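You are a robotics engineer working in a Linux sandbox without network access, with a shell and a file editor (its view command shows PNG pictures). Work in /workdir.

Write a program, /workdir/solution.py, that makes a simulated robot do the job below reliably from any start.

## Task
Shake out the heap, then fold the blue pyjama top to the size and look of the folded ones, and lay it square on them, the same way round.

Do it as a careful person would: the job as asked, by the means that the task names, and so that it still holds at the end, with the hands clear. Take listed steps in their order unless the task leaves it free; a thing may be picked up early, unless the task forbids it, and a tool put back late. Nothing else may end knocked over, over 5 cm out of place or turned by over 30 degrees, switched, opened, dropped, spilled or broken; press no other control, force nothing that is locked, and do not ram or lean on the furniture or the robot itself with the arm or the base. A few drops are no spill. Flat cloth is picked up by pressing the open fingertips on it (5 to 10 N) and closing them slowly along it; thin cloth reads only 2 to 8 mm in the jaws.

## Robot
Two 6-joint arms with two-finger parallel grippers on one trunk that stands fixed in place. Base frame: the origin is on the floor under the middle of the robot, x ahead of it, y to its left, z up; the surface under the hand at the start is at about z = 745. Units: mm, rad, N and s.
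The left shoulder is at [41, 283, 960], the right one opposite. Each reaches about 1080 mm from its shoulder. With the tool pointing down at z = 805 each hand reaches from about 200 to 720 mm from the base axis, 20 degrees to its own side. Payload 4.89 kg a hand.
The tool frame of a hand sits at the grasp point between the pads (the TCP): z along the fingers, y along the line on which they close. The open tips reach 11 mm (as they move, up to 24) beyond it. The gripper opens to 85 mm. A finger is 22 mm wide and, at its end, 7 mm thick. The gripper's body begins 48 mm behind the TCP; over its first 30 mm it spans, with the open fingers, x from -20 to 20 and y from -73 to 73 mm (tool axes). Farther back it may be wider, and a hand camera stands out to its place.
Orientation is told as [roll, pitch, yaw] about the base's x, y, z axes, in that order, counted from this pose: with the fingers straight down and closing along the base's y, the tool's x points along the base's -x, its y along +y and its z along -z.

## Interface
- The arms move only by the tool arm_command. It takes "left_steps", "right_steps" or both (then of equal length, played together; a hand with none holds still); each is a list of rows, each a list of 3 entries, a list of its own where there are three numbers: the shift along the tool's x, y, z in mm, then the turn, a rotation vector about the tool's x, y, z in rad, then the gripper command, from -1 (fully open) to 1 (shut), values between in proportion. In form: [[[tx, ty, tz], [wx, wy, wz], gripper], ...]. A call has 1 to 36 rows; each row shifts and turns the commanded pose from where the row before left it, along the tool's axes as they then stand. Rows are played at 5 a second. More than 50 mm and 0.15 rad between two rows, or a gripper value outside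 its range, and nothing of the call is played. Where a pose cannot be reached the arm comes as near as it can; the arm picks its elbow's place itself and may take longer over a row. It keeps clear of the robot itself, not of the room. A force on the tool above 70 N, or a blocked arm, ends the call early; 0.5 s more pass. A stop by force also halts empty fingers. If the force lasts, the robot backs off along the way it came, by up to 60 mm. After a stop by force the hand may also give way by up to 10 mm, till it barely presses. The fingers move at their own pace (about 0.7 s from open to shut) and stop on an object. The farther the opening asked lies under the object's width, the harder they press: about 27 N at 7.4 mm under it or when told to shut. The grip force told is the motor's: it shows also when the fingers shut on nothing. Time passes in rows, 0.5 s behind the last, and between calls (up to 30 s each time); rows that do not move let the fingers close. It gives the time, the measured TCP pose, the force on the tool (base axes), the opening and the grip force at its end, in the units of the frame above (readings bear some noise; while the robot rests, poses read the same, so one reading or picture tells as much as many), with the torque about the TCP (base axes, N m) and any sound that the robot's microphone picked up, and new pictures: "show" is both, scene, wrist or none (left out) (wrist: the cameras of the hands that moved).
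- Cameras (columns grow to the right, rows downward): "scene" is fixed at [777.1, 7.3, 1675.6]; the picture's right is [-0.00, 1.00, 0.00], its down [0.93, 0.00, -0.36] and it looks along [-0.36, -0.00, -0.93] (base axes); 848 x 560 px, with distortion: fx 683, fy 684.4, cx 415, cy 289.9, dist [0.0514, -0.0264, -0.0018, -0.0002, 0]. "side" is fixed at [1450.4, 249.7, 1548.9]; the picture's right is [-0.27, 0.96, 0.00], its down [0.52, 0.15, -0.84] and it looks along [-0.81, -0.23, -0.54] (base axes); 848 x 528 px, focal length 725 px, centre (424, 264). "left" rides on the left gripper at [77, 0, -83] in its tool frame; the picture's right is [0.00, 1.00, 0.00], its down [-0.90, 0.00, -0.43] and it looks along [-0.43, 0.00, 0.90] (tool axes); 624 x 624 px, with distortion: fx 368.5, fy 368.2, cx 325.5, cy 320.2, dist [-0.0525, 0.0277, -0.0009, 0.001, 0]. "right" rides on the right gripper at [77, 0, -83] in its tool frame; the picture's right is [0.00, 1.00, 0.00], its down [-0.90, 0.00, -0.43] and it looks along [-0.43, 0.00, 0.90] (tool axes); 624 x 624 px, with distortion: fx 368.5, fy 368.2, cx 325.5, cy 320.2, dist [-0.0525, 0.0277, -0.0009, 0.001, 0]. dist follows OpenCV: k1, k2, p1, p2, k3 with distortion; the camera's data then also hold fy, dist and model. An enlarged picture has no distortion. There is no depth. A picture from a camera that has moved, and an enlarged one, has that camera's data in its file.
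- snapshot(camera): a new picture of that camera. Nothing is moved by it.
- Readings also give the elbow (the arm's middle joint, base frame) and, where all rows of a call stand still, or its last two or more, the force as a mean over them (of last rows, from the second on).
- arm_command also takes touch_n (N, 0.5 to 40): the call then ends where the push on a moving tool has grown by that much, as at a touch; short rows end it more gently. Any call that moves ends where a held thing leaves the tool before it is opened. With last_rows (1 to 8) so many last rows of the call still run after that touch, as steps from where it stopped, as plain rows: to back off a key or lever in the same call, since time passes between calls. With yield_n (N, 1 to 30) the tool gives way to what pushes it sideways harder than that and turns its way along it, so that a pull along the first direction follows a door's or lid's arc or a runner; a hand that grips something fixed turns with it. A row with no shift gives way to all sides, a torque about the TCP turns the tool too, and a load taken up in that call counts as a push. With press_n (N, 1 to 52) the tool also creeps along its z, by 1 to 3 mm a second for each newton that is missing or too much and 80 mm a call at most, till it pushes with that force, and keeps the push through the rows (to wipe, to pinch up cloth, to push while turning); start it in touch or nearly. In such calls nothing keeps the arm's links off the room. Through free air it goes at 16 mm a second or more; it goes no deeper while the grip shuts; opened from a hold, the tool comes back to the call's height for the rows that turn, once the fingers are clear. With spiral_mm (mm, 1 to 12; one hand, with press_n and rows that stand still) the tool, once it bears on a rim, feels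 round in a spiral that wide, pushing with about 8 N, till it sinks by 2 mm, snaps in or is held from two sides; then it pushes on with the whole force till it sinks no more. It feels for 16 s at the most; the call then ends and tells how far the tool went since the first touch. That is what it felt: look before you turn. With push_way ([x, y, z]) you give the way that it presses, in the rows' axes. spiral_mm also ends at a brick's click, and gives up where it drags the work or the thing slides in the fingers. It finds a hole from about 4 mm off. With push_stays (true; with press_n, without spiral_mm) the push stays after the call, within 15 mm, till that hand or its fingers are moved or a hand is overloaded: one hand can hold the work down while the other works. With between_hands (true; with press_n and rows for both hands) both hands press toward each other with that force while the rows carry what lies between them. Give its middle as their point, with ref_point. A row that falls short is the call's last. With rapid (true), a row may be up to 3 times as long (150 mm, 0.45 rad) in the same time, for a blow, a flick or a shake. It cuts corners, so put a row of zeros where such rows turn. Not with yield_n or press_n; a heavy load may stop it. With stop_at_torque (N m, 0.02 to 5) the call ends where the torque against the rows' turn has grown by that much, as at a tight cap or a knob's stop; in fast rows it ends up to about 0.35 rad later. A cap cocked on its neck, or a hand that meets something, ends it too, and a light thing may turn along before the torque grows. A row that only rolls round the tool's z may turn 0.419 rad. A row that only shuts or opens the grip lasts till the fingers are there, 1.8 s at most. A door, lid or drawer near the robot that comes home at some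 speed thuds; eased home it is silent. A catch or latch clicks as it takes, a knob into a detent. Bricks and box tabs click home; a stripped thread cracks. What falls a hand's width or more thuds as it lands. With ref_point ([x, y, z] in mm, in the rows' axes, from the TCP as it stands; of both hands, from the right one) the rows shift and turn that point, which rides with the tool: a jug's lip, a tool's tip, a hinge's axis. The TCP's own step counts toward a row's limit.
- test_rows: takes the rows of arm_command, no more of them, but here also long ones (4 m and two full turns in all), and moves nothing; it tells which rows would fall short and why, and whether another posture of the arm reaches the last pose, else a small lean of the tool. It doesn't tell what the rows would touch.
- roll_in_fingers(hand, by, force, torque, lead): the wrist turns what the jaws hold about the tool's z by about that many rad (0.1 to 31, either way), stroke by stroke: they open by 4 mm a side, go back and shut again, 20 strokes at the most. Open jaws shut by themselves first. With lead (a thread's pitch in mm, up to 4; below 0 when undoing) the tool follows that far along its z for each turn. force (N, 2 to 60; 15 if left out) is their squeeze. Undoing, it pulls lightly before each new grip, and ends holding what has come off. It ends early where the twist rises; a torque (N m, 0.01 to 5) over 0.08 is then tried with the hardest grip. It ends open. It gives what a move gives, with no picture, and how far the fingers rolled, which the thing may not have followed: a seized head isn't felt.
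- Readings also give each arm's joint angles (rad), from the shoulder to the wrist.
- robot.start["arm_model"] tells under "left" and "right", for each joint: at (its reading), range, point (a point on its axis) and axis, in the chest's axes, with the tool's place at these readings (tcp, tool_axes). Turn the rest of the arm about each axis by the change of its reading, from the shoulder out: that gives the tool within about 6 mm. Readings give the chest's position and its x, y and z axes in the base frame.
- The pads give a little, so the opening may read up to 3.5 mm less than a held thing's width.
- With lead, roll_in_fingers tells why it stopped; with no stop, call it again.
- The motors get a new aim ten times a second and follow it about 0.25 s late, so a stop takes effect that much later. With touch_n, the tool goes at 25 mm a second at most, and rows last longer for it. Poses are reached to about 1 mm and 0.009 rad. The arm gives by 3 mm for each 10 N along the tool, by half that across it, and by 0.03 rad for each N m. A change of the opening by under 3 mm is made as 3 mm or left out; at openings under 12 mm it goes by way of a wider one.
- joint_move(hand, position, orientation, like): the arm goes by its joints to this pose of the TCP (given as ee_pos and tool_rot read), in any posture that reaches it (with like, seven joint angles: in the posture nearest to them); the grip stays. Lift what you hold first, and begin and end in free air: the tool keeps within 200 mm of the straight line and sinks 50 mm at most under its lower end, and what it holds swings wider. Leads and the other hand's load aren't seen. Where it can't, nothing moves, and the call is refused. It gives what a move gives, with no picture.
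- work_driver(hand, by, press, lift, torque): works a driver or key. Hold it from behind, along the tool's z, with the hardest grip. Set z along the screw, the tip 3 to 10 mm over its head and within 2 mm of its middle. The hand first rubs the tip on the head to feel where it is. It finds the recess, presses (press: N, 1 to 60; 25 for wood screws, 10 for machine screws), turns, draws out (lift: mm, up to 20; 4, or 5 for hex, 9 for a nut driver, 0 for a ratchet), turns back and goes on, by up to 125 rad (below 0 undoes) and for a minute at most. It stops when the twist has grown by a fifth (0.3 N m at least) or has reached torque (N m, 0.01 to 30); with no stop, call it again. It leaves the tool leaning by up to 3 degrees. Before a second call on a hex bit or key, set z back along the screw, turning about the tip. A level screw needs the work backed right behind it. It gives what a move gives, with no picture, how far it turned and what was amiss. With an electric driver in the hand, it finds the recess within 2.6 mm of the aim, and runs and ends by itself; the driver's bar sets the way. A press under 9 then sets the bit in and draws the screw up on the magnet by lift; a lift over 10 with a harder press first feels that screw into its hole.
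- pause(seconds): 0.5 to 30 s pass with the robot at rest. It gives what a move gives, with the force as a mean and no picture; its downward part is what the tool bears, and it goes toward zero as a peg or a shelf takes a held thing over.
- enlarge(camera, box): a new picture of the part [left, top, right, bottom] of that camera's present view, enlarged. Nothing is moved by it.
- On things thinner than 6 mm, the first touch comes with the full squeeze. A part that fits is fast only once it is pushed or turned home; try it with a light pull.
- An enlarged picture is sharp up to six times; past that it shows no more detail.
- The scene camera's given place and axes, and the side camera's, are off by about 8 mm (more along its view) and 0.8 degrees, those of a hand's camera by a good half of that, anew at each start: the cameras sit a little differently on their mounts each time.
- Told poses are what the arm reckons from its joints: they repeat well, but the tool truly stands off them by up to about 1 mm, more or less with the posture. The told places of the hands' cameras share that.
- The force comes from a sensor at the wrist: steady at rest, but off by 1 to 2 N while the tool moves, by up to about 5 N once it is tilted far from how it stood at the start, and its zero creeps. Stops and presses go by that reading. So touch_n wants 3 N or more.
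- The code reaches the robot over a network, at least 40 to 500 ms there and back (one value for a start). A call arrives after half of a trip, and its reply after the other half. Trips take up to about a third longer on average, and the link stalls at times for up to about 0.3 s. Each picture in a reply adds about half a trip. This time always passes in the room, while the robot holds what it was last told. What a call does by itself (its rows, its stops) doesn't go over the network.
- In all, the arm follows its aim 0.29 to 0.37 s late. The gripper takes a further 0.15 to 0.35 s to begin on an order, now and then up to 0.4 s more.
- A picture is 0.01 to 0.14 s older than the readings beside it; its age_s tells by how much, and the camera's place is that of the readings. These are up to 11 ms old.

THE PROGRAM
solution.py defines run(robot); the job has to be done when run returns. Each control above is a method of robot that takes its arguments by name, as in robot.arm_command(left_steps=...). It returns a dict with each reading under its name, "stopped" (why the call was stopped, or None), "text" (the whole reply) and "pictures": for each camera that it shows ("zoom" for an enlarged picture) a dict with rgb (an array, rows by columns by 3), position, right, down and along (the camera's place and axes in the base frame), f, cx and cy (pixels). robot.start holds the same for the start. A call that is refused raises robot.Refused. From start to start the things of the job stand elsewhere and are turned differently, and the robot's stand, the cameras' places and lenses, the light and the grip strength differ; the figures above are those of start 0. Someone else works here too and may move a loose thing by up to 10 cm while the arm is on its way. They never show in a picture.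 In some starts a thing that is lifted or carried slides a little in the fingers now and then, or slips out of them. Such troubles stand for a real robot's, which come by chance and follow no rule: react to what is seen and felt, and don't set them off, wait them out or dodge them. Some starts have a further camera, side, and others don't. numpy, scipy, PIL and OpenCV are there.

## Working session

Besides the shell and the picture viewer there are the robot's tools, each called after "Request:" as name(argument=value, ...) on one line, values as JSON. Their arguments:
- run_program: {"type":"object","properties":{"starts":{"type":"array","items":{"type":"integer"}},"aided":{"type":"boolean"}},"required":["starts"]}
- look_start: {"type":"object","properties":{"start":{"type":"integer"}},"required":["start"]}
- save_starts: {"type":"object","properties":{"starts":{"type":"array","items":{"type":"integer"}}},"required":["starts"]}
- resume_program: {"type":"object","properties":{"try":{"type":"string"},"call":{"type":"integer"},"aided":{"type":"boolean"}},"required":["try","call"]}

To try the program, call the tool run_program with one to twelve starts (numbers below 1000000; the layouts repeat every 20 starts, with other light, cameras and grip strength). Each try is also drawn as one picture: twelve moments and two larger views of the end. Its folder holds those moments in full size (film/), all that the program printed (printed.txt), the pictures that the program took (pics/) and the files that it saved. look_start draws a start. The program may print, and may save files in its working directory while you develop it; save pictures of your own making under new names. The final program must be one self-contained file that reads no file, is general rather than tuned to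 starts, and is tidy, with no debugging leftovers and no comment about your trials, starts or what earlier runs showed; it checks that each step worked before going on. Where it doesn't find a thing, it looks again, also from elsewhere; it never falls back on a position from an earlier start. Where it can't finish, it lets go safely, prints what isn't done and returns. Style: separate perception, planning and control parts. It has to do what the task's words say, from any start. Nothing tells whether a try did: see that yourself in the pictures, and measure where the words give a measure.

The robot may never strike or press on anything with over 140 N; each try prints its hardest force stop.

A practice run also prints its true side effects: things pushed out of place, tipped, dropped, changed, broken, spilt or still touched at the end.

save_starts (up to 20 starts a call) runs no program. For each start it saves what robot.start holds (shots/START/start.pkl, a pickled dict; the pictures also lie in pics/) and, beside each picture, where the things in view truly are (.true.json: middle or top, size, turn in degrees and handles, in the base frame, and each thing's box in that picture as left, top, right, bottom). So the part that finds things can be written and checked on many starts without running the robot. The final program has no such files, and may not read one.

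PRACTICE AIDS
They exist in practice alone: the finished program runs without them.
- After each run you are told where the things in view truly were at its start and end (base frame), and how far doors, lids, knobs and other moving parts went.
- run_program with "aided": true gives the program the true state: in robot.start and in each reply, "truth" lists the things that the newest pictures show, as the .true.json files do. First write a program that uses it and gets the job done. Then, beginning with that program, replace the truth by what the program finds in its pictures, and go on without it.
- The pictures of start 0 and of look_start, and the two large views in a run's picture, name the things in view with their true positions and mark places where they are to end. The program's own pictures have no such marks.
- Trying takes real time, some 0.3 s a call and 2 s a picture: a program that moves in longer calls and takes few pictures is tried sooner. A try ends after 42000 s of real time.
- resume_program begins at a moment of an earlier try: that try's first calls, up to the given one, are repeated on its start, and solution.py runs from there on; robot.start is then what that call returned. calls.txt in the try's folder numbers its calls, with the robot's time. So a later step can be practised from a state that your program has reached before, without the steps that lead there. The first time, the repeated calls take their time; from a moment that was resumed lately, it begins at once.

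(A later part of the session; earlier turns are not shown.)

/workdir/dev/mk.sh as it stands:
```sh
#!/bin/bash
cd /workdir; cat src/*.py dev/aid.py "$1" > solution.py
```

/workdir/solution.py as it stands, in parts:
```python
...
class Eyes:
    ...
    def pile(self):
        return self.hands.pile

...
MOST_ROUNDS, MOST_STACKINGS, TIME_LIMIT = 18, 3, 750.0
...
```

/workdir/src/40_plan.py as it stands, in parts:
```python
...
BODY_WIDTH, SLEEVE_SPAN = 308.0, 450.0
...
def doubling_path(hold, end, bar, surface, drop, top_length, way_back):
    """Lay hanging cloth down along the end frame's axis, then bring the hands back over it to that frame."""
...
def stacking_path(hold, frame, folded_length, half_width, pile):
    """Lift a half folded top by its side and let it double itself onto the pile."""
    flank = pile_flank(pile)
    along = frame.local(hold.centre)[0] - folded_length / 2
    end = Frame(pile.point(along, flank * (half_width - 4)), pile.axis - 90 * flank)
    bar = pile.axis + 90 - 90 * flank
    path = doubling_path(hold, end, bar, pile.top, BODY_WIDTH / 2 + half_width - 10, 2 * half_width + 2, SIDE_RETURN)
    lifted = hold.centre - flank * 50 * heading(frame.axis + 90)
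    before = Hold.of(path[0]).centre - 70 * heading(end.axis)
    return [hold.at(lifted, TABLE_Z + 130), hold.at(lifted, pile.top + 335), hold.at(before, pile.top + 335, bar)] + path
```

```bash
cd /workdir; python3 - <<'E'
s=open('src/40_plan.py').read()
s=s.replace("path = doubling_path(hold, end, bar, pile.top, BODY_WIDTH","path = doubling_path(hold, end, bar, pile.top + 6, BODY_WIDTH")
open('src/40_plan.py','w').write(s)
E
cat > dev/p2.py <<'E'
MOST_STACKINGS=1; TIME_LIMIT=185
E
bash dev/mk.sh dev/p2.py; python3 dev/fake.py /workdir/solution.py 3
```

```text
    sleeves [755. 325.] -45 bar 45;    flat [738. 342.] -45 bar 45;    half [759.  25.] 20 bar 110;    packet [ 548. -112.] 60 bar 60;The top lies folded on the pile.
== end 3 129.7 50 cpu 8.3
```

Request:
run_program(starts=[100,101,102,103,104,105,106,107,108,109,110,111], aided=true)

```text
start 100: the simulator could not run this start; take another

start 101: the program ran to its end; ended at 220 s after 148 calls; force stops 0; side effects: none; picture: runs/011_start101/film.png
truly, at the start (base frame, mm): blue pyjama top middle [743.0, -206.0, 777.0], its own corners (two of the hem, then the upper outer ends) [[672.0, -156.0, 747.0], [740.0, -198.0, 746.0], [707.0, -310.0, 746.0], [755.0, -114.0, 746.0]], the middle of its top edge [786.0, -289.0, 747.0], 21% lying open; folded pyjama top middle [581.0, -45.0, 776.0], turned 123.0 degrees; folded pyjama top middle [573.0, -43.0, 755.0], turned 120.0 degrees
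truly, at the end (base frame, mm): blue pyjama top middle [844.0, 202.0, 757.0], its own corners (two of the hem, then the upper outer ends) [[976.0, 137.0, 747.0], [720.0, 56.0, 759.0], [769.0, 26.0, 758.0], [928.0, 389.0, 750.0]], the middle of its top edge [978.0, 157.0, 753.0], 48% lying open
Looking again, as a move was refused: the controller broke the call off; the robot may have moved
Looking again, as a move was refused: the controller broke the call off; the robot may have moved
Looking again, as cloth sticks out above the collar
Looking again, as it is folded 201 mm long instead of 224 mm
Not done: the top is neither folded nor laid on the pile.

start 102: the program ran to its end; ended at 226 s after 108 calls; force stops 0; side effects: none; picture: runs/011_start102/film.png
truly, at the start (base frame, mm): blue pyjama top middle [743.0, -206.0, 777.0], its own corners (two of the hem, then the upper outer ends) [[672.0, -156.0, 747.0], [740.0, -198.0, 746.0], [707.0, -310.0, 746.0], [755.0, -114.0, 746.0]], the middle of its top edge [786.0, -289.0, 747.0], 21% lying open; folded pyjama top middle [544.0, 21.0, 776.0], turned 143.0 degrees; folded pyjama top middle [536.0, 20.0, 755.0], turned 140.0 degrees
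truly, at the end (base frame, mm): blue pyjama top middle [895.0, 199.0, 750.0], its own corners (two of the hem, then the upper outer ends) [[639.0, 254.0, 747.0], [856.0, 453.0, 747.0], [1085.0, 282.0, 747.0], [822.0, 63.0, 770.0]], the middle of its top edge [1025.0, 55.0, 747.0], 86% lying open; folded pyjama top middle [544.0, 21.0, 776.0], turned 143.0 degrees; folded pyjama top middle [536.0, 20.0, 755.0], turned 140.0 degrees
Looking again, as a move was refused: the controller broke the call off; the robot may have moved
Looking again, as a move was refused: the controller broke the call off; the robot may have moved
Not done: the heap isn't shaken out, and the top is neither folded nor laid on the pile.

start 103: the program ran to its end; ended at 215 s after 134 calls; force stops 0; side effects: none; picture: runs/011_start103/film.png
truly, at the start (base frame, mm): blue pyjama top middle [727.0, -224.0, 777.0], its own corners (two of the hem, then the upper outer ends) [[690.0, -248.0, 746.0], [711.0, -199.0, 747.0], [799.0, -135.0, 746.0], [739.0, -289.0, 746.0]], the middle of its top edge [754.0, -201.0, 789.0], 20% lying open; folded pyjama top middle [594.0, -14.0, 776.0], turned 147.0 degrees; folded pyjama top middle [586.0, -16.0, 755.0], turned 144.0 degrees
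truly, at the end (base frame, mm): blue pyjama top middle [855.0, 87.0, 755.0], its own corners (two of the hem, then the upper outer ends) [[893.0, -37.0, 746.0], [777.0, 203.0, 747.0], [815.0, 192.0, 774.0], [911.0, -93.0, 750.0]], the middle of its top edge [733.0, 41.0, 749.0], 51% lying open
Looking again, as it is folded 247 mm long instead of 221 mm
Looking again, as it is folded 251 mm long instead of 222 mm
Not done: the top is neither folded nor laid on the pile.

start 104: the program ran to its end; ended at 223 s after 127 calls; force stops 0; side effects: none; picture: runs/011_start104/film.png
truly, at the start (base frame, mm): blue pyjama top middle [707.0, -242.0, 777.0], its own corners (two of the hem, then the upper outer ends) [[636.0, -192.0, 747.0], [704.0, -233.0, 746.0], [672.0, -345.0, 746.0], [719.0, -149.0, 746.0]], the middle of its top edge [751.0, -325.0, 747.0], 21% lying open; folded pyjama top middle [544.0, -78.0, 776.0], turned 132.0 degrees; folded pyjama top middle [535.0, -78.0, 755.0], turned 129.0 degrees
truly, at the end (base frame, mm): blue pyjama top middle [837.0, 104.0, 755.0], its own corners (two of the hem, then the upper outer ends) [[868.0, 302.0, 747.0], [737.0, 206.0, 753.0], [679.0, -20.0, 749.0], [1033.0, 126.0, 761.0]], the middle of its top edge [851.0, -34.0, 770.0], 68% lying open; folded pyjama top middle [544.0, -78.0, 776.0], turned 132.0 degrees; folded pyjama top middle [535.0, -78.0, 755.0], turned 129.0 degrees
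Looking again, as a move was refused: the controller broke the call off; the robot may have moved
Looking again, as a move was refused: the controller broke the call off; the robot may have moved
Not done: the heap isn't shaken out, and the top is neither folded nor laid on the pile.

start 105: the simulator could not run this start; take another

start 106: the program ran to its end; ended at 192 s after 115 calls; force stops 0; side effects: none; picture: runs/011_start106/film.png
truly, at the start (base frame, mm): blue pyjama top middle [743.0, -206.0, 777.0], its own corners (two of the hem, then the upper outer ends) [[672.0, -156.0, 747.0], [740.0, -198.0, 746.0], [707.0, -310.0, 746.0], [755.0, -114.0, 746.0]], the middle of its top edge [786.0, -289.0, 747.0], 21% lying open; folded pyjama top middle [559.0, 8.0, 776.0], turned 125.0 degrees; folded pyjama top middle [550.0, 9.0, 755.0], turned 122.0 degrees
truly, at the end (base frame, mm): blue pyjama top middle [563.0, 14.0, 804.0], its own corners (two of the hem, then the upper outer ends) [[520.0, 0.0, 797.0], [489.0, 0.0, 797.0], [554.0, -9.0, 810.0], [564.0, -9.0, 787.0]], the middle of its top edge [450.0, -62.0, 786.0], 31% lying open; folded pyjama top middle [559.0, 8.0, 776.0], turned 125.0 degrees; folded pyjama top middle [550.0, 9.0, 755.0], turned 122.0 degrees
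Looking again, as a move was refused: the controller broke the call off; the robot may have moved
Looking again, as it sticks out over the pile
Not done: the folded top lies on the pile, but it sticks out over the pile.

start 107: the program ran to its end; ended at 251 s after 140 calls; force stops 0; side effects: none; picture: runs/011_start107/film.png
truly, at the start (base frame, mm): blue pyjama top middle [728.0, -218.0, 777.0], its own corners (two of the hem, then the upper outer ends) [[799.0, -268.0, 747.0], [731.0, -226.0, 746.0], [764.0, -114.0, 746.0], [716.0, -311.0, 746.0]], the middle of its top edge [684.0, -135.0, 747.0], 20% lying open; folded pyjama top middle [566.0, 38.0, 776.0], turned 147.0 degrees; folded pyjama top middle [558.0, 36.0, 755.0], turned 145.0 degrees
truly, at the end (base frame, mm): blue pyjama top middle [577.0, 55.0, 802.0], its own corners (two of the hem, then the upper outer ends) [[537.0, -3.0, 790.0], [494.0, 22.0, 807.0], [575.0, 36.0, 807.0], [568.0, 43.0, 795.0]], the middle of its top edge [525.0, -38.0, 788.0], 29% lying open; folded pyjama top middle [566.0, 38.0, 776.0], turned 147.0 degrees; folded pyjama top middle [558.0, 36.0, 755.0], turned 145.0 degrees
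The top lies folded on the pile.

start 108: the simulator could not run this start; take another

start 109: the program ran to its end; ended at 187 s after 94 calls; force stops 0; side effects: none; picture: runs/011_start109/film.png
truly, at the start (base frame, mm): blue pyjama top middle [727.0, -224.0, 777.0], its own corners (two of the hem, then the upper outer ends) [[690.0, -248.0, 746.0], [711.0, -199.0, 747.0], [799.0, -135.0, 746.0], [739.0, -289.0, 746.0]], the middle of its top edge [754.0, -201.0, 789.0], 20% lying open; folded pyjama top middle [505.0, 20.0, 776.0], turned 134.0 degrees; folded pyjama top middle [497.0, 20.0, 755.0], turned 131.0 degrees
truly, at the end (base frame, mm): blue pyjama top middle [891.0, -199.0, 750.0], its own corners (two of the hem, then the upper outer ends) [[951.0, 26.0, 769.0], [1086.0, -225.0, 751.0], [918.0, -455.0, 760.0], [685.0, -60.0, 751.0]], the middle of its top edge [726.0, -301.0, 747.0], 88% lying open
Not done: the heap isn't shaken out, and the top is neither folded nor laid on the pile.

start 110: the program ran to its end; ended at 207 s after 115 calls; force stops 0; side effects: none; picture: runs/011_start110/film.png
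truly, at the start (base frame, mm): blue pyjama top middle [672.0, -277.0, 777.0], its own corners (two of the hem, then the upper outer ends) [[601.0, -227.0, 747.0], [669.0, -268.0, 746.0], [636.0, -380.0, 746.0], [684.0, -184.0, 746.0]], the middle of its top edge [716.0, -360.0, 747.0], 21% lying open; folded pyjama top middle [438.0, -58.0, 776.0], turned 134.0 degrees; folded pyjama top middle [430.0, -59.0, 755.0], turned 131.0 degrees
truly, at the end (base frame, mm): blue pyjama top middle [456.0, -43.0, 803.0], its own corners (two of the hem, then the upper outer ends) [[415.0, -44.0, 797.0], [391.0, -68.0, 803.0], [428.0, -64.0, 807.0], [425.0, -58.0, 787.0]], the middle of its top edge [351.0, -139.0, 789.0], 32% lying open; folded pyjama top middle [438.0, -58.0, 776.0], turned 134.0 degrees; folded pyjama top middle [430.0, -59.0, 755.0], turned 131.0 degrees
Looking again, as a move was refused: the controller broke the call off; the robot may have moved
Looking again, as it sticks out over the pile
Not done: the folded top lies on the pile, but it sticks out over the pile.

start 111: the program ran to its end; ended at 197 s after 92 calls; force stops 0; side effects: none; picture: runs/011_start111/film.png
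truly, at the start (base frame, mm): blue pyjama top middle [708.0, -236.0, 777.0], its own corners (two of the hem, then the upper outer ends) [[745.0, -212.0, 746.0], [724.0, -261.0, 747.0], [637.0, -324.0, 746.0], [696.0, -171.0, 746.0]], the middle of its top edge [681.0, -259.0, 789.0], 19% lying open; folded pyjama top middle [559.0, -13.0, 776.0], turned 153.0 degrees; folded pyjama top middle [551.0, -16.0, 755.0], turned 150.0 degrees
truly, at the end (base frame, mm): blue pyjama top middle [887.0, -208.0, 752.0], its own corners (two of the hem, then the upper outer ends) [[659.0, -162.0, 747.0], [748.0, -418.0, 752.0], [995.0, -320.0, 747.0], [863.0, -6.0, 764.0]], the middle of its top edge [1022.0, -197.0, 766.0], 79% lying open; folded pyjama top middle [559.0, -13.0, 776.0], turned 153.0 degrees; folded pyjama top middle [551.0, -16.0, 755.0], turned 150.0 degrees
Looking again, as a move was refused: the controller broke the call off; the robot may have moved
Not done: the heap isn't shaken out, and the top is neither folded nor laid on the pile.
```

```bash
cd /workdir; ls runs | tail -14; for k in 101 102 106; do echo == $k; grep -v '^   route' runs/011_start$k/log.txt | cut -c1-250 | head -60; done
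```

```text
010_start8
010_start9
011_start100
011_start101
011_start102
011_start103
011_start104
011_start105
011_start106
011_start107
011_start108
011_start109
011_start110
011_start111
== 101
   t 2.4 8 8 l:[554, 109, 1335] F[-0.2, 0.1, -0.4] w38.1 f0.0 r:[554, -110, 1335] F[0.1, -0.3, 0.1] w38.1 f0.1 
   t 4.7 20 5 l:[722, 112, 1318] F[0.5, 0.6, -0.8] w38.1 f0.0 r:[722, -112, 1319] F[-0.5, 0.5, 0.6] w38.1 f0.1 
   t 8.3 35 7 l:[528, 74, 1146] F[1.0, 0.4, -0.7] w38.1 f0.1 r:[528, -139, 1144] F[-0.1, 0.5, 0.4] w38.1 f0.1 
   t 10.3 46 5 l:[721, 71, 1143] F[-0.5, -0.1, 0.4] w38.1 f0.0 r:[720, -136, 1143] F[0.5, -0.6, 0.6] w38.1 f0.2 
01_survey table ([970, -105], np.float64(45.0), 780, 1104, 745) pile ([582, -42], np.float64(33.2), 215, 179, 780) heap [741, -208]
   t 12.7 58 3 l:[647, 72, 1151] F[0.0, 0.7, 0.0] w38.1 f0.0 r:[647, -135, 1150] F[0.6, 0.0, 0.1] w38.1 f0.1 
02_pile ([581, -42], np.float64(34.2), 214, 180, 780)
   t 15.5 72 5 l:[740, -51, 1134] F[0.4, 0.0, 0.0] w38.1 f0.0 r:[741, -260, 1129] F[-0.2, 0.3, 0.1] w38.1 f0.1 
03_look open 0.19 shoulders None print None
   truth {"centre": [743.0, -206.0, 777.0], "corners": [[806.0, -298.0, 751.0], [760.0, -86.0, 749.0], [670.0, -132.0, 756.0], [697.0, -322.0, 757.0]], "top_z": 853.0, "own_corners": [[672.0, -156.0, 747.0], [740.0, -198.0, 746.0], [707.0, -310.0, 74
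TAKE {'left': ([746, -107], 75, -15, [0, 0]), 'right': ([716, -309], -120, -15, [0, 0])}
   t 18.9 101 8 l:[745, -107, 827] F[0.5, 0.3, 0.7] w38.1 f0.0 r:[717, -307, 827] F[-0.4, 0.4, 0.5] w38.1 f0.0 
   t 21.8 240 11 touch_n l:[746, -107, 778] F[0.2, -0.2, 0.3] w38.1 f0.1 r:[716, -309, 778] F[0.2, 0.6, 0.8] w38.1 f0.1 
   t 23.2 342 3 press_n l:[747, -107, 772] F[-0.7, 0.6, 6.4] w38.3 f0.9 r:[716, -309, 770] F[-0.4, -0.4, 2.7] w38.1 f0.0 
   t 24.5 466 3 press_n l:[747, -108, 772] F[-1.5, 0.2, 7.1] w38.3 f1.4 r:[716, -309, 770] F[-1.1, 0.0, 6.5] w38.1 f1.4 
   t 24.5 1063 8 press_n l:[747, -108, 772] F[-1.5, 0.2, 7.1] w38.3 f1.4 r:[716, -309, 770] F[-1.1, 0.0, 6.5] w38.1 f1.4 
PRINT Looking again, as a move was refused: the controller broke the call off; the robot may have moved
STEP set_down []
   t 34.2 1158 1 l:[746, -108, 774] F[0.7, 0.8, 0.9] w30.5 f0.0 r:[716, -308, 771] F[-0.4, 0.3, 0.9] w30.0 f0.1 
   t 35.8 1217 4 l:[746, -108, 878] F[0.0, 0.4, -0.4] w30.5 f0.1 r:[716, -308, 874] F[0.1, 0.2, -0.8] w30.0 f0.0 
   t 38.3 1233 9 l:[647, 72, 1152] F[0.2, -0.3, -0.2] w30.5 f0.1 r:[647, -134, 1150] F[0.4, -0.1, 0.4] w30.0 f0.1 
pile ([581, -42], np.float64(34.4), 215, 180, 780)
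   t 40.9 1250 5 l:[740, -52, 1133] F[0.5, 0.2, -0.5] w30.5 f0.0 r:[741, -261, 1128] F[-0.2, 0.4, 0.1] w30.0 f0.1 
04_look open 0.19 shoulders None print None
   truth {"centre": [742.0, -205.0, 772.0], "corners": [[808.0, -298.0, 751.0], [782.0, -109.0, 750.0], [669.0, -127.0, 746.0], [705.0, -325.0, 755.0]], "top_z": 839.0, "own_corners": [[671.0, -155.0, 747.0], [740.0, -197.0, 746.0], [716.0, -315.0, 7
TAKE {'left': ([713, -110], 113, 8, [0, 0]), 'right': ([721, -309], -117, -12, [0, 0])}
   t 44.1 1279 8 l:[713, -110, 828] F[0.4, -0.4, 0.0] w38.3 f0.1 r:[720, -309, 828] F[-0.2, 0.1, 0.4] w38.1 f0.0 
   t 47.0 1383 11 touch_n l:[713, -110, 779] F[0.5, 0.4, 1.8] w38.3 f0.0 r:[721, -309, 777] F[0.1, 0.2, 0.3] w38.1 f0.0 
   t 48.4 1437 3 press_n l:[714, -110, 777] F[1.1, 0.8, 4.3] w38.3 f0.5 r:[721, -309, 770] F[-0.1, 0.5, 2.0] w38.1 f0.1 
   t 49.7 1494 3 press_n l:[713, -110, 776] F[1.0, 0.8, 5.5] w38.3 f0.5 r:[721, -308, 770] F[-1.1, 0.3, 6.7] w38.3 f0.7 
   t 49.7 2092 8 press_n l:[713, -110, 776] F[1.0, 0.8, 5.5] w38.3 f0.5 r:[721, -308, 770] F[-1.1, 0.3, 6.7] w38.3 f0.7 
PRINT Looking again, as a move was refused: the controller broke the call off; the robot may have moved
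STEP set_down []
   t 57.6 2146 1 l:[713, -110, 772] F[0.2, 0.4, 1.6] w29.7 f0.0 r:[721, -308, 772] F[-0.3, -0.5, 0.9] w29.7 f0.2 
   t 59.1 2187 4 l:[712, -110, 876] F[0.2, 0.0, -0.3] w30.0 f0.1 r:[721, -308, 875] F[-0.1, 0.0, -0.2] w30.0 f0.1 
   t 61.7 2198 9 l:[648, 72, 1151] F[-0.3, -0.1, 0.0] w30.0 f0.1 r:[647, -134, 1150] F[0.3, -0.1, 0.2] w30.0 f0.0 
pile ([581, -42], np.float64(33.6), 214, 179, 780)
   t 64.8 2214 5 l:[739, -52, 1134] F[0.3, 0.3, -0.3] w30.0 f0.0 r:[740, -260, 1129] F[-0.2, 0.5, -0.2] w30.0 f0.1 
05_look open 0.19 shoulders None print None
   truth {"centre": [740.0, -208.0, 770.0], "corners": [[809.0, -301.0, 752.0], [780.0, -108.0, 751.0], [668.0, -135.0, 746.0], [703.0, -327.0, 750.0]], "top_z": 826.0, "own_corners": [[671.0, -161.0, 747.0], [740.0, -205.0, 747.0], [717.0, -318.0, 7
TAKE {'left': ([746, -111], 81, -9, [0, 0]), 'right': ([721, -309], -115, -10, [0, 0])}
   t 68.3 2229 8 l:[746, -111, 827] F[0.4, 0.1, -0.1] w38.1 f0.0 r:[722, -310, 827] F[-0.9, 0.4, 0.0] w38.1 f0.1 
   t 71.3 2301 11 touch_n l:[747, -111, 778] F[0.2, 0.5, 0.7] w38.1 f0.1 r:[722, -308, 777] F[-0.1, 0.4, 0.4] w38.1 f0.1 
   t 72.6 2358 3 press_n l:[747, -111, 772] F[-0.2, 0.9, 3.2] w38.1 f0.1 r:[722, -308, 770] F[-0.3, 0.1, 2.0] w38.1 f0.5 
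   t 73.9 2417 3 press_n l:[747, -111, 772] F[0.5, 0.7, 5.9] w38.1 f0.8 r:[722, -308, 770] F[-1.3, -0.3, 5.7] w38.1 f0.3 
   t 82.1 2879 8 press_n l:[747, -112, 773] F[0.2, -1.9, 7.2] w6.8 f12.8 r:[721, -308, 771] F[0.5, 1.0, 6.1] w4.1 f41.1 
STEP spread [None, 278.0, 460.0]
   t 85.0 3014 10 l:[850, 100, 1158] F[1.1, -0.2, -0.9] w6.8 f11.1 r:[826, -96, 1156] F[-0.3, 0.6, -0.7] w4.1 f40.7 
   t 89.9 3205 27 touch_n l:[861, 189, 1158] F[1.0, -2.2, -0.6] w6.8 f11.6 r:[818, -187, 1158] F[0.6, 2.7, -0.7] w4.1 f41.3 stopped in row 21 (left hand): the force on the tool changed by as much as was asked; the 
   t 92.6 3327 8 rapid l:[855, 182, 1156] F[1.3, -0.9, -0.7] w6.8 f11.1 r:[814, -180, 1158] F[0.0, 1.6, -0.1] w4.1 f40.6 
   t 99.6 3593 26 l:[1056, 260, 788] F[0.7, -0.1, -0.6] w6.5 f10.8 r:[808, -3, 791] F[0.2, 0.6, 0.0] w3.5 f41.1 
   t 102.1 3664 1 l:[1056, 260, 788] F[1.0, -0.1, -0.3] w30.5 f0.1 r:[808, -4, 791] F[-0.2, 0.3, 0.6] w29.7 f0.0 
   t 103.7 3696 4 l:[1038, 273, 886] F[1.1, -0.1, -0.9] w30.5 f0.1 r:[808, -4, 895] F[0.2, 0.7, -0.3] w29.7 f0.1 
   t 106.8 3705 12 l:[646, 72, 1150] F[0.2, 0.1, 0.0] w30.5 f0.1 r:[645, -134, 1150] F[0.3, 0.0, 0.6] w29.7 f0.2 
pile ([581, -42], np.float64(34.7), 215, 180, 780)
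   t 110.2 3720 7 l:[637, 285, 1304] F[1.4, 0.2, -0.7] w30.5 f0.1 r:[636, 61, 1306] F[-0.5, 0.4, 0.2] w29.7 f0.1 
06_look open 0.65 shoulders None print ([1078, 78], 153)
   truth {"centre": [896.0, 187.0, 753.0], "corners": [[823.0, -35.0, 755.0], [1104.0, 256.0, 757.0], [864.0, 430.0, 747.0], [648.0, 203.0, 753.0]], "top_z": 781.0, "own_corners": [[864.0, 430.0, 747.0], [648.0, 203.0, 753.0], [811.0, -23.0, 765.0], 
TAKE {'left': ([855, 403], 93, 3, [0, 0]), 'right': ([671, 204], -175, 95, [0, 0])}
   t 115.1 3741 15 l:[855, 402, 827] F[0.3, -0.1, 0.6] w38.3 f0.1 r:[671, 206, 828] F[-0.5, 0.0, 0.5] w37.5 f0.1 
== 102
   t 2.7 10 9 l:[554, 109, 1335] F[0.8, 0.1, -0.6] w38.0 f0.1 r:[554, -110, 1335] F[-0.2, -0.1, -0.1] w38.0 f0.1 
   t 6.2 24 5 l:[721, 111, 1318] F[0.7, 0.3, 0.5] w38.0 f0.1 r:[721, -110, 1318] F[-0.3, -0.5, 0.5] w38.0 f0.1 
   t 11.0 45 7 l:[494, 135, 1144] F[1.3, 0.4, 0.3] w38.0 f0.1 r:[494, -78, 1144] F[-0.5, -0.7, 0.2] w38.0 f0.1 
   t 14.6 61 6 l:[719, 131, 1133] F[0.6, -0.4, -1.0] w38.0 f0.0 r:[720, -72, 1134] F[-0.2, -0.4, -0.2] w38.0 f0.0 
01_survey table ([977, -107], np.float64(45.0), 798, 1092, 745) pile ([549, 22], np.float64(52.4), 212, 176, 781) heap [747, -214]
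   t 18.6 80 4 l:[615, 120, 1150] F[0.6, 0.2, -0.5] w38.0 f0.1 r:[615, -87, 1150] F[0.3, -0.3, 0.1] w38.0 f0.0 
02_pile ([548, 19], np.float64(52.5), 216, 176, 781)
   t 24.1 107 6 l:[745, -56, 1135] F[1.5, 0.4, -0.6] w38.0 f0.1 r:[746, -264, 1130] F[-0.4, 0.3, 0.4] w38.0 f0.0 
03_look open 0.18 shoulders None print None
   truth {"centre": [743.0, -206.0, 777.0], "corners": [[806.0, -298.0, 751.0], [760.0, -86.0, 749.0], [670.0, -132.0, 756.0], [697.0, -322.0, 757.0]], "top_z": 853.0, "own_corners": [[672.0, -156.0, 747.0], [740.0, -198.0, 746.0], [707.0, -310.0, 74
TAKE {'left': ([757, -111], 72, -18, [0, 0]), 'right': ([720, -308], -120, -15, [0, 0])}
   t 29.7 156 8 l:[756, -111, 827] F[0.4, 0.4, -0.1] w38.0 f0.0 r:[720, -308, 827] F[-0.1, -0.2, 0.4] w38.0 f0.0 
   t 32.9 316 11 touch_n l:[757, -110, 778] F[0.2, -0.3, 0.5] w38.0 f0.1 r:[720, -308, 777] F[-0.2, -0.1, 1.2] w38.0 f0.1 
   t 34.5 458 3 press_n l:[757, -110, 773] F[-0.5, 0.6, 5.5] w38.4 f0.0 r:[720, -308, 771] F[0.2, 0.5, 3.8] w38.4 f0.6 
   t 36.1 582 3 press_n l:[757, -111, 772] F[-0.4, 0.2, 6.8] w38.4 f0.9 r:[720, -308, 771] F[-0.8, 0.2, 5.9] w38.4 f0.7 
   t 36.1 1175 8 press_n l:[757, -111, 772] F[-0.4, 0.2, 6.8] w38.4 f0.9 r:[720, -308, 771] F[-0.8, 0.2, 5.9] w38.4 f0.7 
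PRINT Looking again, as a move was refused: the controller broke the call off; the robot may have moved
STEP set_down []
   t 45.8 1274 1 l:[756, -111, 774] F[0.9, 0.4, 1.5] w30.0 f0.1 r:[720, -308, 773] F[-0.2, -0.4, 1.4] w30.0 f0.1 
   t 47.7 1344 4 l:[756, -111, 877] F[0.7, 0.2, -0.6] w30.4 f0.1 r:[721, -308, 877] F[0.0, -0.4, -0.1] w30.0 f0.1 
   t 50.9 1359 10 l:[614, 118, 1152] F[1.4, 0.0, -0.6] w30.4 f0.1 r:[614, -88, 1151] F[-0.2, -0.3, -0.3] w30.0 f0.0 
pile ([547, 20], np.float64(52.5), 216, 176, 781)
   t 55.8 1379 6 l:[744, -54, 1134] F[1.8, 0.7, -0.9] w30.4 f0.1 r:[746, -262, 1128] F[-0.3, -0.8, -0.4] w30.0 f0.0 
04_look open 0.19 shoulders None print None
   truth {"centre": [743.0, -206.0, 772.0], "corners": [[808.0, -299.0, 752.0], [781.0, -109.0, 749.0], [670.0, -128.0, 746.0], [705.0, -323.0, 747.0]], "top_z": 836.0, "own_corners": [[671.0, -156.0, 747.0], [740.0, -198.0, 746.0], [715.0, -313.0, 7
TAKE {'left': ([721, -112], 112, 7, [0, 0]), 'right': ([726, -305], -116, -11, [0, 0])}
   t 61.2 1412 8 l:[722, -112, 826] F[0.2, -0.4, 0.5] w38.4 f0.1 r:[725, -305, 826] F[-0.5, -0.3, 0.2] w38.0 f0.0 
   t 64.4 1521 11 touch_n l:[722, -112, 778] F[0.7, 0.0, 3.2] w38.4 f0.2 r:[726, -305, 778] F[-0.3, -0.4, 0.7] w38.0 f0.1 
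   t 66.0 1636 3 press_n l:[722, -113, 777] F[0.6, 0.4, 5.8] w38.4 f0.1 r:[726, -305, 772] F[-0.2, -0.2, 3.4] w38.4 f0.3 
   t 67.6 1776 3 press_n l:[722, -113, 776] F[0.3, 0.5, 7.7] w38.4 f0.7 r:[726, -305, 771] F[-0.5, -0.5, 6.2] w38.4 f0.2 
   t 67.6 2362 8 press_n l:[722, -113, 776] F[0.3, 0.5, 7.7] w38.4 f0.7 r:[726, -305, 771] F[-0.5, -0.5, 6.2] w38.4 f0.2 
PRINT Looking again, as a move was refused: the controller broke the call off; the robot may have moved
STEP set_down []
   t 77.8 2451 1 l:[721, -113, 776] F[0.0, 0.7, 1.7] w30.4 f0.1 r:[726, -304, 773] F[-0.1, -0.7, 1.1] w30.0 f0.1 
   t 79.6 2518 4 l:[721, -113, 879] F[0.1, 0.4, -0.7] w30.4 f0.0 r:[726, -304, 876] F[-0.3, -0.5, 0.1] w30.0 f0.1 
   t 82.6 2534 9 l:[612, 118, 1150] F[1.1, -0.3, -0.8] w30.4 f0.0 r:[614, -89, 1151] F[0.0, -0.4, -0.1] w30.0 f0.1 
pile ([548, 19], np.float64(52.0), 215, 177, 781)
   t 87.6 2554 6 l:[745, -52, 1135] F[1.6, 0.4, -0.3] w30.4 f0.0 r:[745, -261, 1128] F[-0.6, -0.2, 0.2] w30.0 f0.1 
05_look open 0.19 shoulders None print None
   truth {"centre": [738.0, -208.0, 769.0], "corners": [[802.0, -307.0, 751.0], [788.0, -115.0, 753.0], [667.0, -131.0, 746.0], [658.0, -287.0, 752.0]], "top_z": 824.0, "own_corners": [[670.0, -155.0, 747.0], [732.0, -204.0, 747.0], [712.0, -315.0, 7
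TAKE {'left': ([757, -113], 78, -27, [0, 0]), 'right': ([675, -267], -155, 100, [0, 0])}
   t 94.4 2579 15 l:[757, -112, 826] F[0.0, -0.3, 0.2] w38.4 f0.0 r:[676, -268, 827] F[-0.3, -0.5, 0.4] w38.0 f0.1 
   t 97.6 2650 11 touch_n l:[758, -113, 778] F[0.2, 0.0, 0.4] w38.4 f0.1 r:[675, -267, 778] F[-0.4, -0.5, 1.3] w38.0 f0.1 
   t 99.2 2713 3 press_n l:[758, -114, 771] F[-0.5, 0.6, 5.3] w38.8 f0.8 r:[675, -267, 775] F[-0.3, 0.3, 3.0] w38.4 f0.3 
   t 100.8 2786 3 press_n l:[758, -114, 771] F[-1.1, 0.3, 6.9] w38.8 f0.4 r:[675, -268, 774] F[-0.3, 0.7, 5.4] w38.4 f0.9 
   t 109.1 3175 8 press_n l:[758, -114, 773] F[-0.7, -1.8, 7.9] w7.6 f6.8 r:[676, -268, 774] F[0.3, -1.5, 6.5] w7.6 f8.5 
STEP spread [None, 278.0, 460.0]
   t 112.5 3316 10 l:[837, 77, 1159] F[1.0, -0.3, 0.1] w7.6 f5.7 r:[761, -74, 1157] F[-0.1, 0.0, 0.3] w6.8 f5.8 
   t 117.3 3473 30 touch_n l:[875, 146, 1159] F[-0.2, -2.0, 0.3] w7.6 f6.3 r:[721, -148, 1158] F[1.1, 1.6, -0.1] w7.2 f6.7 stopped in row 19 (right hand): the force on the tool changed by as much as was asked; the
   t 120.1 3569 8 rapid l:[866, 140, 1156] F[0.2, -1.1, 0.4] w7.6 f5.8 r:[722, -142, 1160] F[-0.1, 0.7, 0.4] w6.8 f5.8 
   t 126.8 3860 26 l:[1068, 206, 787] F[0.2, -0.4, 1.4] w7.6 f5.9 r:[855, -21, 792] F[0.5, 0.6, 0.5] w6.8 f5.6 
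   t 128.4 3934 1 l:[1068, 206, 787] F[1.2, 0.1, 1.4] w30.4 f0.1 r:[854, -21, 792] F[-0.1, 0.1, 0.2] w29.6 f0.0 
   t 130.4 3983 4 l:[1043, 205, 882] F[0.9, 0.4, 1.2] w30.4 f0.1 r:[855, -21, 896] F[-0.5, 0.0, 0.1] w29.6 f0.0 
   t 133.8 3992 12 l:[612, 120, 1151] F[0.8, -0.2, -0.3] w30.4 f0.1 r:[614, -91, 1151] F[-0.1, -0.4, 0.2] w29.6 f0.0 
pile ([547, 19], np.float64(52.4), 216, 176, 781)
   t 138.9 4014 6 l:[653, 273, 1303] F[0.8, -0.1, 0.4] w30.4 f0.0 r:[650, 50, 1305] F[-0.2, -1.0, 0.0] w29.6 f0.1 
06_look open 0.54 shoulders ([992, 291], -108, np.False_, np.float64(6.9)) print None
   truth {"centre": [927.0, 161.0, 753.0], "corners": [[1132.0, 208.0, 756.0], [951.0, 347.0, 747.0], [736.0, 275.0, 753.0], [851.0, -37.0, 768.0]], "top_z": 786.0, "own_corners": [[816.0, 124.0, 751.0], [804.0, 46.0, 769.0], [750.0, 275.0, 753.0], [
TAKE {'left': ([764, 270], 157, 67, [0, 0]), 'right': ([867, -18], -102, -12, [0, 0])}
   t 145.3 4039 13 l:[765, 270, 827] F[-0.3, 0.1, 0.3] w38.4 f0.0 r:[868, -21, 828] F[-0.7, -0.3, 0.4] w37.6 f0.0 
== 106
   t 2.4 9 8 l:[555, 110, 1335] F[-0.9, 0.0, -0.2] w38.4 f0.1 r:[554, -109, 1335] F[0.3, 0.6, -0.5] w38.1 f0.0 
   t 4.5 20 5 l:[721, 110, 1319] F[-0.7, -0.5, -0.3] w38.4 f0.1 r:[722, -112, 1318] F[0.3, 0.3, -0.3] w38.1 f0.1 
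   t 8.0 40 7 l:[503, 117, 1144] F[-0.7, -0.2, -1.0] w38.4 f0.1 r:[502, -96, 1145] F[0.3, 0.3, -0.4] w38.1 f0.1 
   t 10.4 54 6 l:[728, 112, 1132] F[-1.1, -0.3, 0.5] w38.4 f0.1 r:[728, -92, 1133] F[0.2, -0.3, -0.1] w38.1 f0.1 
01_survey table ([975, -105], np.float64(45.0), 786, 1098, 745) pile ([559, 8], np.float64(35.4), 214, 178, 779) heap [738, -210]
   t 12.9 65 4 l:[625, 110, 1150] F[-1.0, 0.3, -0.4] w38.4 f0.0 r:[625, -98, 1149] F[0.2, -0.2, -0.8] w38.1 f0.1 
02_pile ([557, 7], np.float64(36.2), 215, 178, 779)
   t 16.0 81 6 l:[736, -52, 1134] F[-1.4, 0.1, -0.2] w38.4 f0.1 r:[738, -262, 1131] F[0.2, 0.0, -0.3] w38.1 f0.1 
03_look open 0.18 shoulders None print None
   truth {"centre": [743.0, -206.0, 777.0], "corners": [[806.0, -298.0, 751.0], [760.0, -86.0, 749.0], [670.0, -132.0, 756.0], [697.0, -322.0, 757.0]], "top_z": 853.0, "own_corners": [[672.0, -156.0, 747.0], [740.0, -198.0, 746.0], [707.0, -310.0, 74
TAKE {'left': ([749, -112], 73, -17, [0, 0]), 'right': ([716, -310], -122, -17, [0, 0])}
   t 19.4 116 8 l:[750, -112, 828] F[0.0, -0.3, -0.3] w38.4 f0.0 r:[716, -310, 827] F[0.2, -0.4, -0.4] w38.1 f0.2 
   t 22.3 262 11 touch_n l:[749, -111, 777] F[0.1, 0.3, 0.6] w38.4 f0.0 r:[717, -309, 778] F[-0.1, -0.2, 0.7] w38.1 f0.1 
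   t 23.6 368 3 press_n l:[750, -111, 772] F[-0.4, 1.1, 4.7] w38.4 f0.0 r:[717, -309, 771] F[0.8, -0.6, 1.9] w38.1 f0.8 
   t 25.1 506 3 press_n l:[750, -112, 772] F[0.0, 1.0, 6.1] w38.4 f0.2 r:[717, -309, 771] F[-0.7, -1.2, 5.9] w38.1 f0.1 
   t 25.1 1106 8 press_n l:[750, -112, 772] F[0.0, 1.0, 6.1] w38.4 f0.2 r:[717, -309, 771] F[-0.7, -1.2, 5.9] w38.1 f0.1 
PRINT Looking again, as a move was refused: the controller broke the call off; the robot may have moved
STEP set_down []
   t 33.6 1172 1 l:[749, -112, 774] F[0.0, 0.7, 0.9] w30.1 f0.1 r:[717, -309, 772] F[-0.5, -1.2, 0.8] w30.1 f0.0 
   t 35.1 1222 4 l:[749, -113, 877] F[0.2, -0.2, -0.5] w30.1 f0.0 r:[717, -309, 876] F[0.1, 0.5, -0.9] w30.1 f0.0 
   t 37.6 1230 9 l:[623, 109, 1151] F[-0.9, 0.1, -0.7] w30.1 f0.0 r:[622, -99, 1151] F[-0.1, -0.9, -0.6] w30.1 f0.0 
pile ([557, 7], np.float64(36.3), 215, 178, 779)
   t 40.5 1247 6 l:[739, -55, 1133] F[-1.7, -0.1, -0.8] w30.1 f0.0 r:[740, -263, 1129] F[0.7, 0.3, -0.7] w30.1 f0.1 
04_look open 0.18 shoulders None print None
   truth {"centre": [742.0, -207.0, 772.0], "corners": [[807.0, -300.0, 751.0], [760.0, -93.0, 747.0], [702.0, -96.0, 754.0], [701.0, -325.0, 753.0]], "top_z": 836.0, "own_corners": [[671.0, -156.0, 747.0], [740.0, -198.0, 746.0], [714.0, -313.0, 753
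TAKE {'left': ([715, -115], 111, 6, [0, 0]), 'right': ([720, -310], -119, -14, [0, 0])}
   t 43.6 1277 8 l:[715, -114, 826] F[0.0, 0.0, 0.2] w38.1 f0.0 r:[719, -309, 826] F[0.0, -0.3, -1.0] w38.1 f0.0 
   t 46.5 1370 11 touch_n l:[716, -115, 780] F[0.4, 0.4, 2.7] w38.1 f0.0 r:[720, -310, 778] F[0.3, 0.0, 0.0] w38.1 f0.0 
   t 47.8 1420 3 press_n l:[717, -115, 778] F[0.2, 0.3, 4.3] w38.1 f0.4 r:[720, -310, 771] F[-0.3, 0.4, 2.2] w38.4 f0.7 
   t 49.1 1470 3 press_n l:[717, -115, 777] F[0.0, 0.2, 5.5] w38.1 f0.4 r:[720, -310, 770] F[-1.4, 0.1, 5.7] w38.4 f0.8 
   t 53.8 1768 8 press_n l:[716, -116, 775] F[-0.8, 0.2, 6.5] w2.9 f40.7 r:[720, -310, 772] F[0.1, 1.4, 6.3] w3.8 f40.4 
STEP spread [None, 278.0, 460.0]
   t 56.5 2059 10 l:[814, 98, 1159] F[-0.6, -0.4, -0.5] w2.9 f40.8 r:[819, -98, 1158] F[0.6, 0.2, -0.7] w3.8 f41.1 
   t 61.8 2233 27 touch_n l:[811, 199, 1160] F[-0.3, -2.2, -0.5] w2.9 f40.6 r:[825, -201, 1159] F[0.2, 2.3, -1.1] w3.8 f40.8 stopped in row 23 (left hand): the force on the tool changed by as much as was asked; the 
   t 64.5 2340 8 rapid l:[807, 196, 1159] F[-0.7, -1.3, -0.9] w2.9 f40.9 r:[820, -194, 1159] F[0.8, 1.9, -1.2] w3.8 f41.1 
   t 68.7 2508 17 l:[1030, 103, 788] F[-1.0, -0.5, -1.3] w2.9 f41.2 r:[1064, -285, 789] F[1.1, 1.6, -0.1] w3.8 f40.8 
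   t 70.2 2566 1 l:[1030, 104, 787] F[-0.8, -0.1, -1.3] w30.1 f0.0 r:[1065, -285, 788] F[1.0, -0.5, -0.1] w30.1 f0.0 
   t 71.7 2599 4 l:[1009, 113, 884] F[-0.7, -0.1, -2.1] w30.1 f0.1 r:[1042, -285, 886] F[0.3, 0.6, -0.8] w30.1 f0.1 
   t 75.3 2609 13 l:[623, 109, 1151] F[-0.8, 0.1, 0.1] w30.1 f0.1 r:[622, -99, 1149] F[0.4, 0.3, 0.1] w30.1 f0.0 
pile ([558, 7], np.float64(35.3), 214, 179, 779)
   t 78.0 2624 6 l:[718, 34, 1305] F[-0.7, 0.2, -1.5] w30.1 f0.1 r:[719, -189, 1304] F[0.6, 0.6, -0.4] w30.1 f0.1 
05_look open 0.62 shoulders None print None
   truth {"centre": [992.0, -81.0, 751.0], "corners": [[1105.0, -301.0, 751.0], [1060.0, 146.0, 752.0], [800.0, 62.0, 747.0], [817.0, -245.0, 752.0]], "top_z": 778.0, "own_corners": [[800.0, 62.0, 747.0], [817.0, -245.0, 752.0], [1087.0, -301.0, 764.
TAKE {'left': ([816, 43], 142, 52, [0, 0]), 'right': ([831, -226], -128, -38, [0, 0])}
   t 82.0 2642 12 l:[817, 44, 828] F[-0.2, 0.3, 0.3] w38.1 f0.2 r:[831, -226, 827] F[0.3, 0.0, -0.6] w38.1 f0.0 
   t 84.9 2668 11 touch_n l:[816, 43, 777] F[0.1, 0.4, 0.3] w38.1 f0.1 r:[830, -226, 778] F[0.2, -0.8, -0.2] w38.1 f0.1 
   t 86.2 2698 3 press_n l:[816, 43, 770] F[-0.1, 0.4, 2.4] w38.1 f0.1 r:[831, -226, 770] F[0.3, -0.8, 2.2] w38.1 f0.0 
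   t 87.5 2736 3 press_n l:[816, 42, 770] F[-1.0, 0.7, 6.3] w38.1 f0.3 r:[831, -226, 770] F[-0.4, -0.7, 6.1] w38.1 f0.3 
   t 95.6 3036 8 press_n l:[817, 42, 771] F[0.6, -1.2, 6.9] w2.6 f40.7 r:[831, -226, 771] F[0.3, 1.6, 6.6] w4.5 f8.7 
STEP spread [385.0, 230.0, 320.0]
   t 98.1 3115 9 l:[810, 136, 1174] F[-0.2, -0.4, -0.7] w2.6 f41.0 r:[822, -132, 1172] F[-0.3, 0.7, -1.5] w4.5 f8.8 
   t 99.7 3153 6 touch_n l:[809, 146, 1173] F[0.3, -2.9, 0.2] w2.6 f40.7 r:[825, -144, 1172] F[0.2, 3.2, -1.0] w4.5 f8.3 stopped in row 5 (right hand): the force on the tool changed by as much as was asked; the 
   t 101.3 3195 4 rapid l:[806, 140, 1172] F[0.1, -1.2, -1.6] w2.6 f41.2 r:[818, -136, 1171] F[0.8, 0.9, -0.3] w4.5 f8.4 
   t 107.3 3367 26 l:[876, 28, 792] F[0.7, -1.0, 0.2] w1.9 f40.7 r:[1058, -172, 790] F[0.6, 1.2, -0.4] w4.5 f8.8 
   t 108.6 3399 1 l:[876, 28, 792] F[-0.2, 0.2, -0.2] w30.4 f0.1 r:[1060, -172, 788] F[0.8, 1.4, -0.6] w30.4 f0.0 
   t 110.3 3415 4 l:[876, 28, 896] F[0.5, 0.2, -0.7] w30.4 f0.1 r:[1037, -186, 885] F[1.6, 0.8, -0.8] w30.4 f0.0 
   t 113.6 3424 13 l:[623, 108, 1150] F[-0.2, 0.2, 0.1] w30.4 f0.0 r:[623, -98, 1150] F[0.5, -0.5, -0.6] w30.4 f0.1 
pile ([558, 7], np.float64(35.6), 215, 178, 779)
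   t 116.7 3439 6 l:[654, -33, 1306] F[-1.3, -0.1, -1.2] w30.1 f0.2 r:[655, -257, 1303] F[-0.1, 0.7, -0.5] w30.4 f0.1 
06_look open 0.82 shoulders ([745, -324], 46, np.False_, np.float64(5.0)) print None
```

```bash
cd /workdir; for k in 100 105 108; do echo == $k; ls runs/011_start$k; grep -v '^   route' runs/011_start$k/log.txt | cut -c1-200 | tail -8; done; grep -n -A22 'def pinch' old/src_009/*.py | cut -d- -f3- | head -50
```

```text
== 100
01_survey.pkl
02_pile.pkl
03_look.pkl
log.txt
pics
printed.txt
solution.py
02_pile ([522, 28], np.float64(39.2), 216, 178, 782)
   t 21.4 98 6 l:[732, -61, 1133] F[-0.1, 0.1, 0.3] w38.4 f0.1 r:[733, -268, 1130] F[0.7, -0.1, -0.5] w38.1 f0.0 
03_look open 0.19 shoulders None print None
   truth {"centre": [728.0, -218.0, 777.0], "corners": [[800.0, -292.0, 756.0], [774.0, -102.0, 757.0], [665.0, -126.0, 751.0], [711.0, -338.0, 749.0]], "top_z": 853.0, "own_corners": [[799.0, -268.0,
TAKE {'left': ([757, -119], 60, -30, [0, 0]), 'right': ([720, -321], -108, -18, [0, 0])}
   t 26.7 123 8 l:[758, -120, 827] F[0.2, -0.2, 0.1] w38.4 f0.1 r:[720, -323, 826] F[0.3, -0.2, 0.3] w38.1 f0.0 
   t 29.9 253 11 touch_n l:[758, -118, 778] F[0.0, 0.1, 0.7] w38.4 f0.0 r:[720, -321, 778] F[0.0, -0.4, 0.6] w38.1 f0.1 
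   t 31.4 389 3 press_n l:[758, -119, 772] F[0.0, 0.2, 4.4] w38.8 f0.6 r:[720, -321, 772] F[-0.3, -0.2, 4.7] w38.4 f0.6 
== 105
01_survey.pkl
02_pile.pkl
03_look.pkl
log.txt
pics
printed.txt
solution.py
02_pile ([601, -43], np.float64(45.9), 212, 179, 780)
   t 15.5 79 5 l:[746, -82, 1132] F[0.8, 0.2, 0.7] w38.0 f0.0 r:[748, -292, 1128] F[0.2, -0.2, 0.5] w38.0 f0.1 
03_look open 0.18 shoulders None print None
   truth {"centre": [779.0, -236.0, 777.0], "corners": [[839.0, -339.0, 748.0], [845.0, -171.0, 751.0], [716.0, -148.0, 749.0], [696.0, -322.0, 750.0]], "top_z": 855.0, "own_corners": [[816.0, -212.0,
TAKE {'left': ([755, -155], 90, -15, [0, 0]), 'right': ([716, -322], -162, 108, [0, 0])}
   t 20.4 135 16 l:[757, -154, 827] F[0.8, 0.3, 0.6] w38.0 f0.1 r:[716, -322, 827] F[-0.3, -0.2, 0.3] w38.0 f0.1 
   t 23.5 383 11 touch_n l:[755, -156, 782] F[0.5, -0.2, 2.9] w38.4 f0.3 r:[715, -322, 781] F[0.6, -0.3, 0.4] w38.0 f0.1 stopped in row 11 (left hand): the force on the tool changed by as much as was 
   t 24.8 518 3 press_n l:[755, -156, 781] F[-0.1, 0.6, 5.9] w38.4 f0.4 r:[716, -322, 774] F[-0.3, -0.1, 4.7] w38.0 f0.2 
== 108
01_survey.pkl
02_pile.pkl
03_look.pkl
04_look.pkl
log.txt
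pics
printed.txt
solution.py
pile ([563, -25], np.float64(52.4), 216, 180, 780)
   t 40.3 1145 6 l:[726, -117, 1135] F[-1.1, -0.4, -0.6] w30.4 f0.1 r:[729, -326, 1129] F[0.0, 0.7, -0.3] w29.9 f0.1 
04_look open 0.19 shoulders None print None
   truth {"centre": [729.0, -287.0, 773.0], "corners": [[768.0, -402.0, 748.0], [812.0, -213.0, 751.0], [672.0, -190.0, 751.0], [682.0, -375.0, 752.0]], "top_z": 843.0, "own_corners": [[799.0, -339.0,
TAKE {'left': ([681, -215], 147, -123, [0, 0]), 'right': ([749, -397], -76, 14, [0, 0])}
   t 45.4 1186 18 l:[682, -216, 827] F[0.0, -0.3, 0.2] w38.3 f0.1 r:[751, -396, 827] F[0.5, 0.0, 0.1] w38.0 f0.0 
   t 48.3 1293 11 touch_n l:[681, -215, 778] F[-0.9, 0.8, 2.0] w38.3 f0.1 r:[749, -397, 778] F[0.2, -0.4, 0.1] w38.0 f0.0 
   t 49.6 1356 3 press_n l:[681, -216, 776] F[-0.9, 0.8, 4.7] w38.3 f0.0 r:[750, -397, 772] F[-0.8, -0.3, 6.4] w38.3 f0.9 
old/src_009/40_plan.py:58:def pinch_strain(hand, xy, closing):
    """How far a pinch lies beyond what the hand does with ease."""
    askew = np.radians(azimuth(xy - ARM_BASE[hand][:2]) - closing)
    gain = np.sin(askew) ** 2
    strain = np.maximum(reach_of(hand, xy) - 880, 0) / (0.3 + gain)
    return strain + (strain / 10) ** 2


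def approach(grasps, yaws):
    """Waypoints that bring open fingertips to just above the cloth."""
    return [{hand: Aim(at_height(grasp.point, grasp.height + rise), yaws[hand], level_tips=True)
             for hand, grasp in grasps.items()} for rise in (75.0, 9.0)]


def grasp_yaws(grasps, pile):
    """Ways to turn the tools for these grasps, the easiest first."""
    choices = []
    for hand, grasp in grasps.items():
        found = []
        for offset in np.arange(-(grasp.play // 15), grasp.play // 15 + 1) * 15.0:
            for yaw in grasp.closing + offset + np.array([-90.0, 90.0]):
                leans = np.arange(-40, 41, 4.0)[:, None] * heading(yaw)
                rotation = tool_rotation(yaw, leans)

old/src_009/50_control.py:84:    def pinch(self, hands, force=PINCH_FORCE):
        """Press the open fingertips on the cloth below them and close them along it."""
        for _ in range(4):
            self.press(hands, 3, force)
            if all(self.force(hand)[2] > 0.55 * force for hand in hands):
                break
        for hand in hands:
            self.opening[hand] = 0.0
        self.press(hands, 2, force)
        for _ in range(2):
            slack = [hand for hand in hands if self.holds(hand) and self.reading[hand + "_finger_force"] < FIRM_GRIP]
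            if not slack:
                break
            for opening in (13.0, 0.0):
                self.opening.update(dict.fromkeys(slack, opening))
                self.stand(slack, 1 if opening else 2)

    def shake(self, strokes=2, stroke=110.0):
        """Jerk both hands down and up again."""
        poses = {hand: [(self.pose(hand)[0] - drop * UP, self.pose(hand)[1]) for drop in (stroke, stroke, 0, 0) * strokes]
                 for hand in HANDS}
        self.command({hand: self.rows(hand, poses[hand]) for hand in HANDS}, rapid=True)
```

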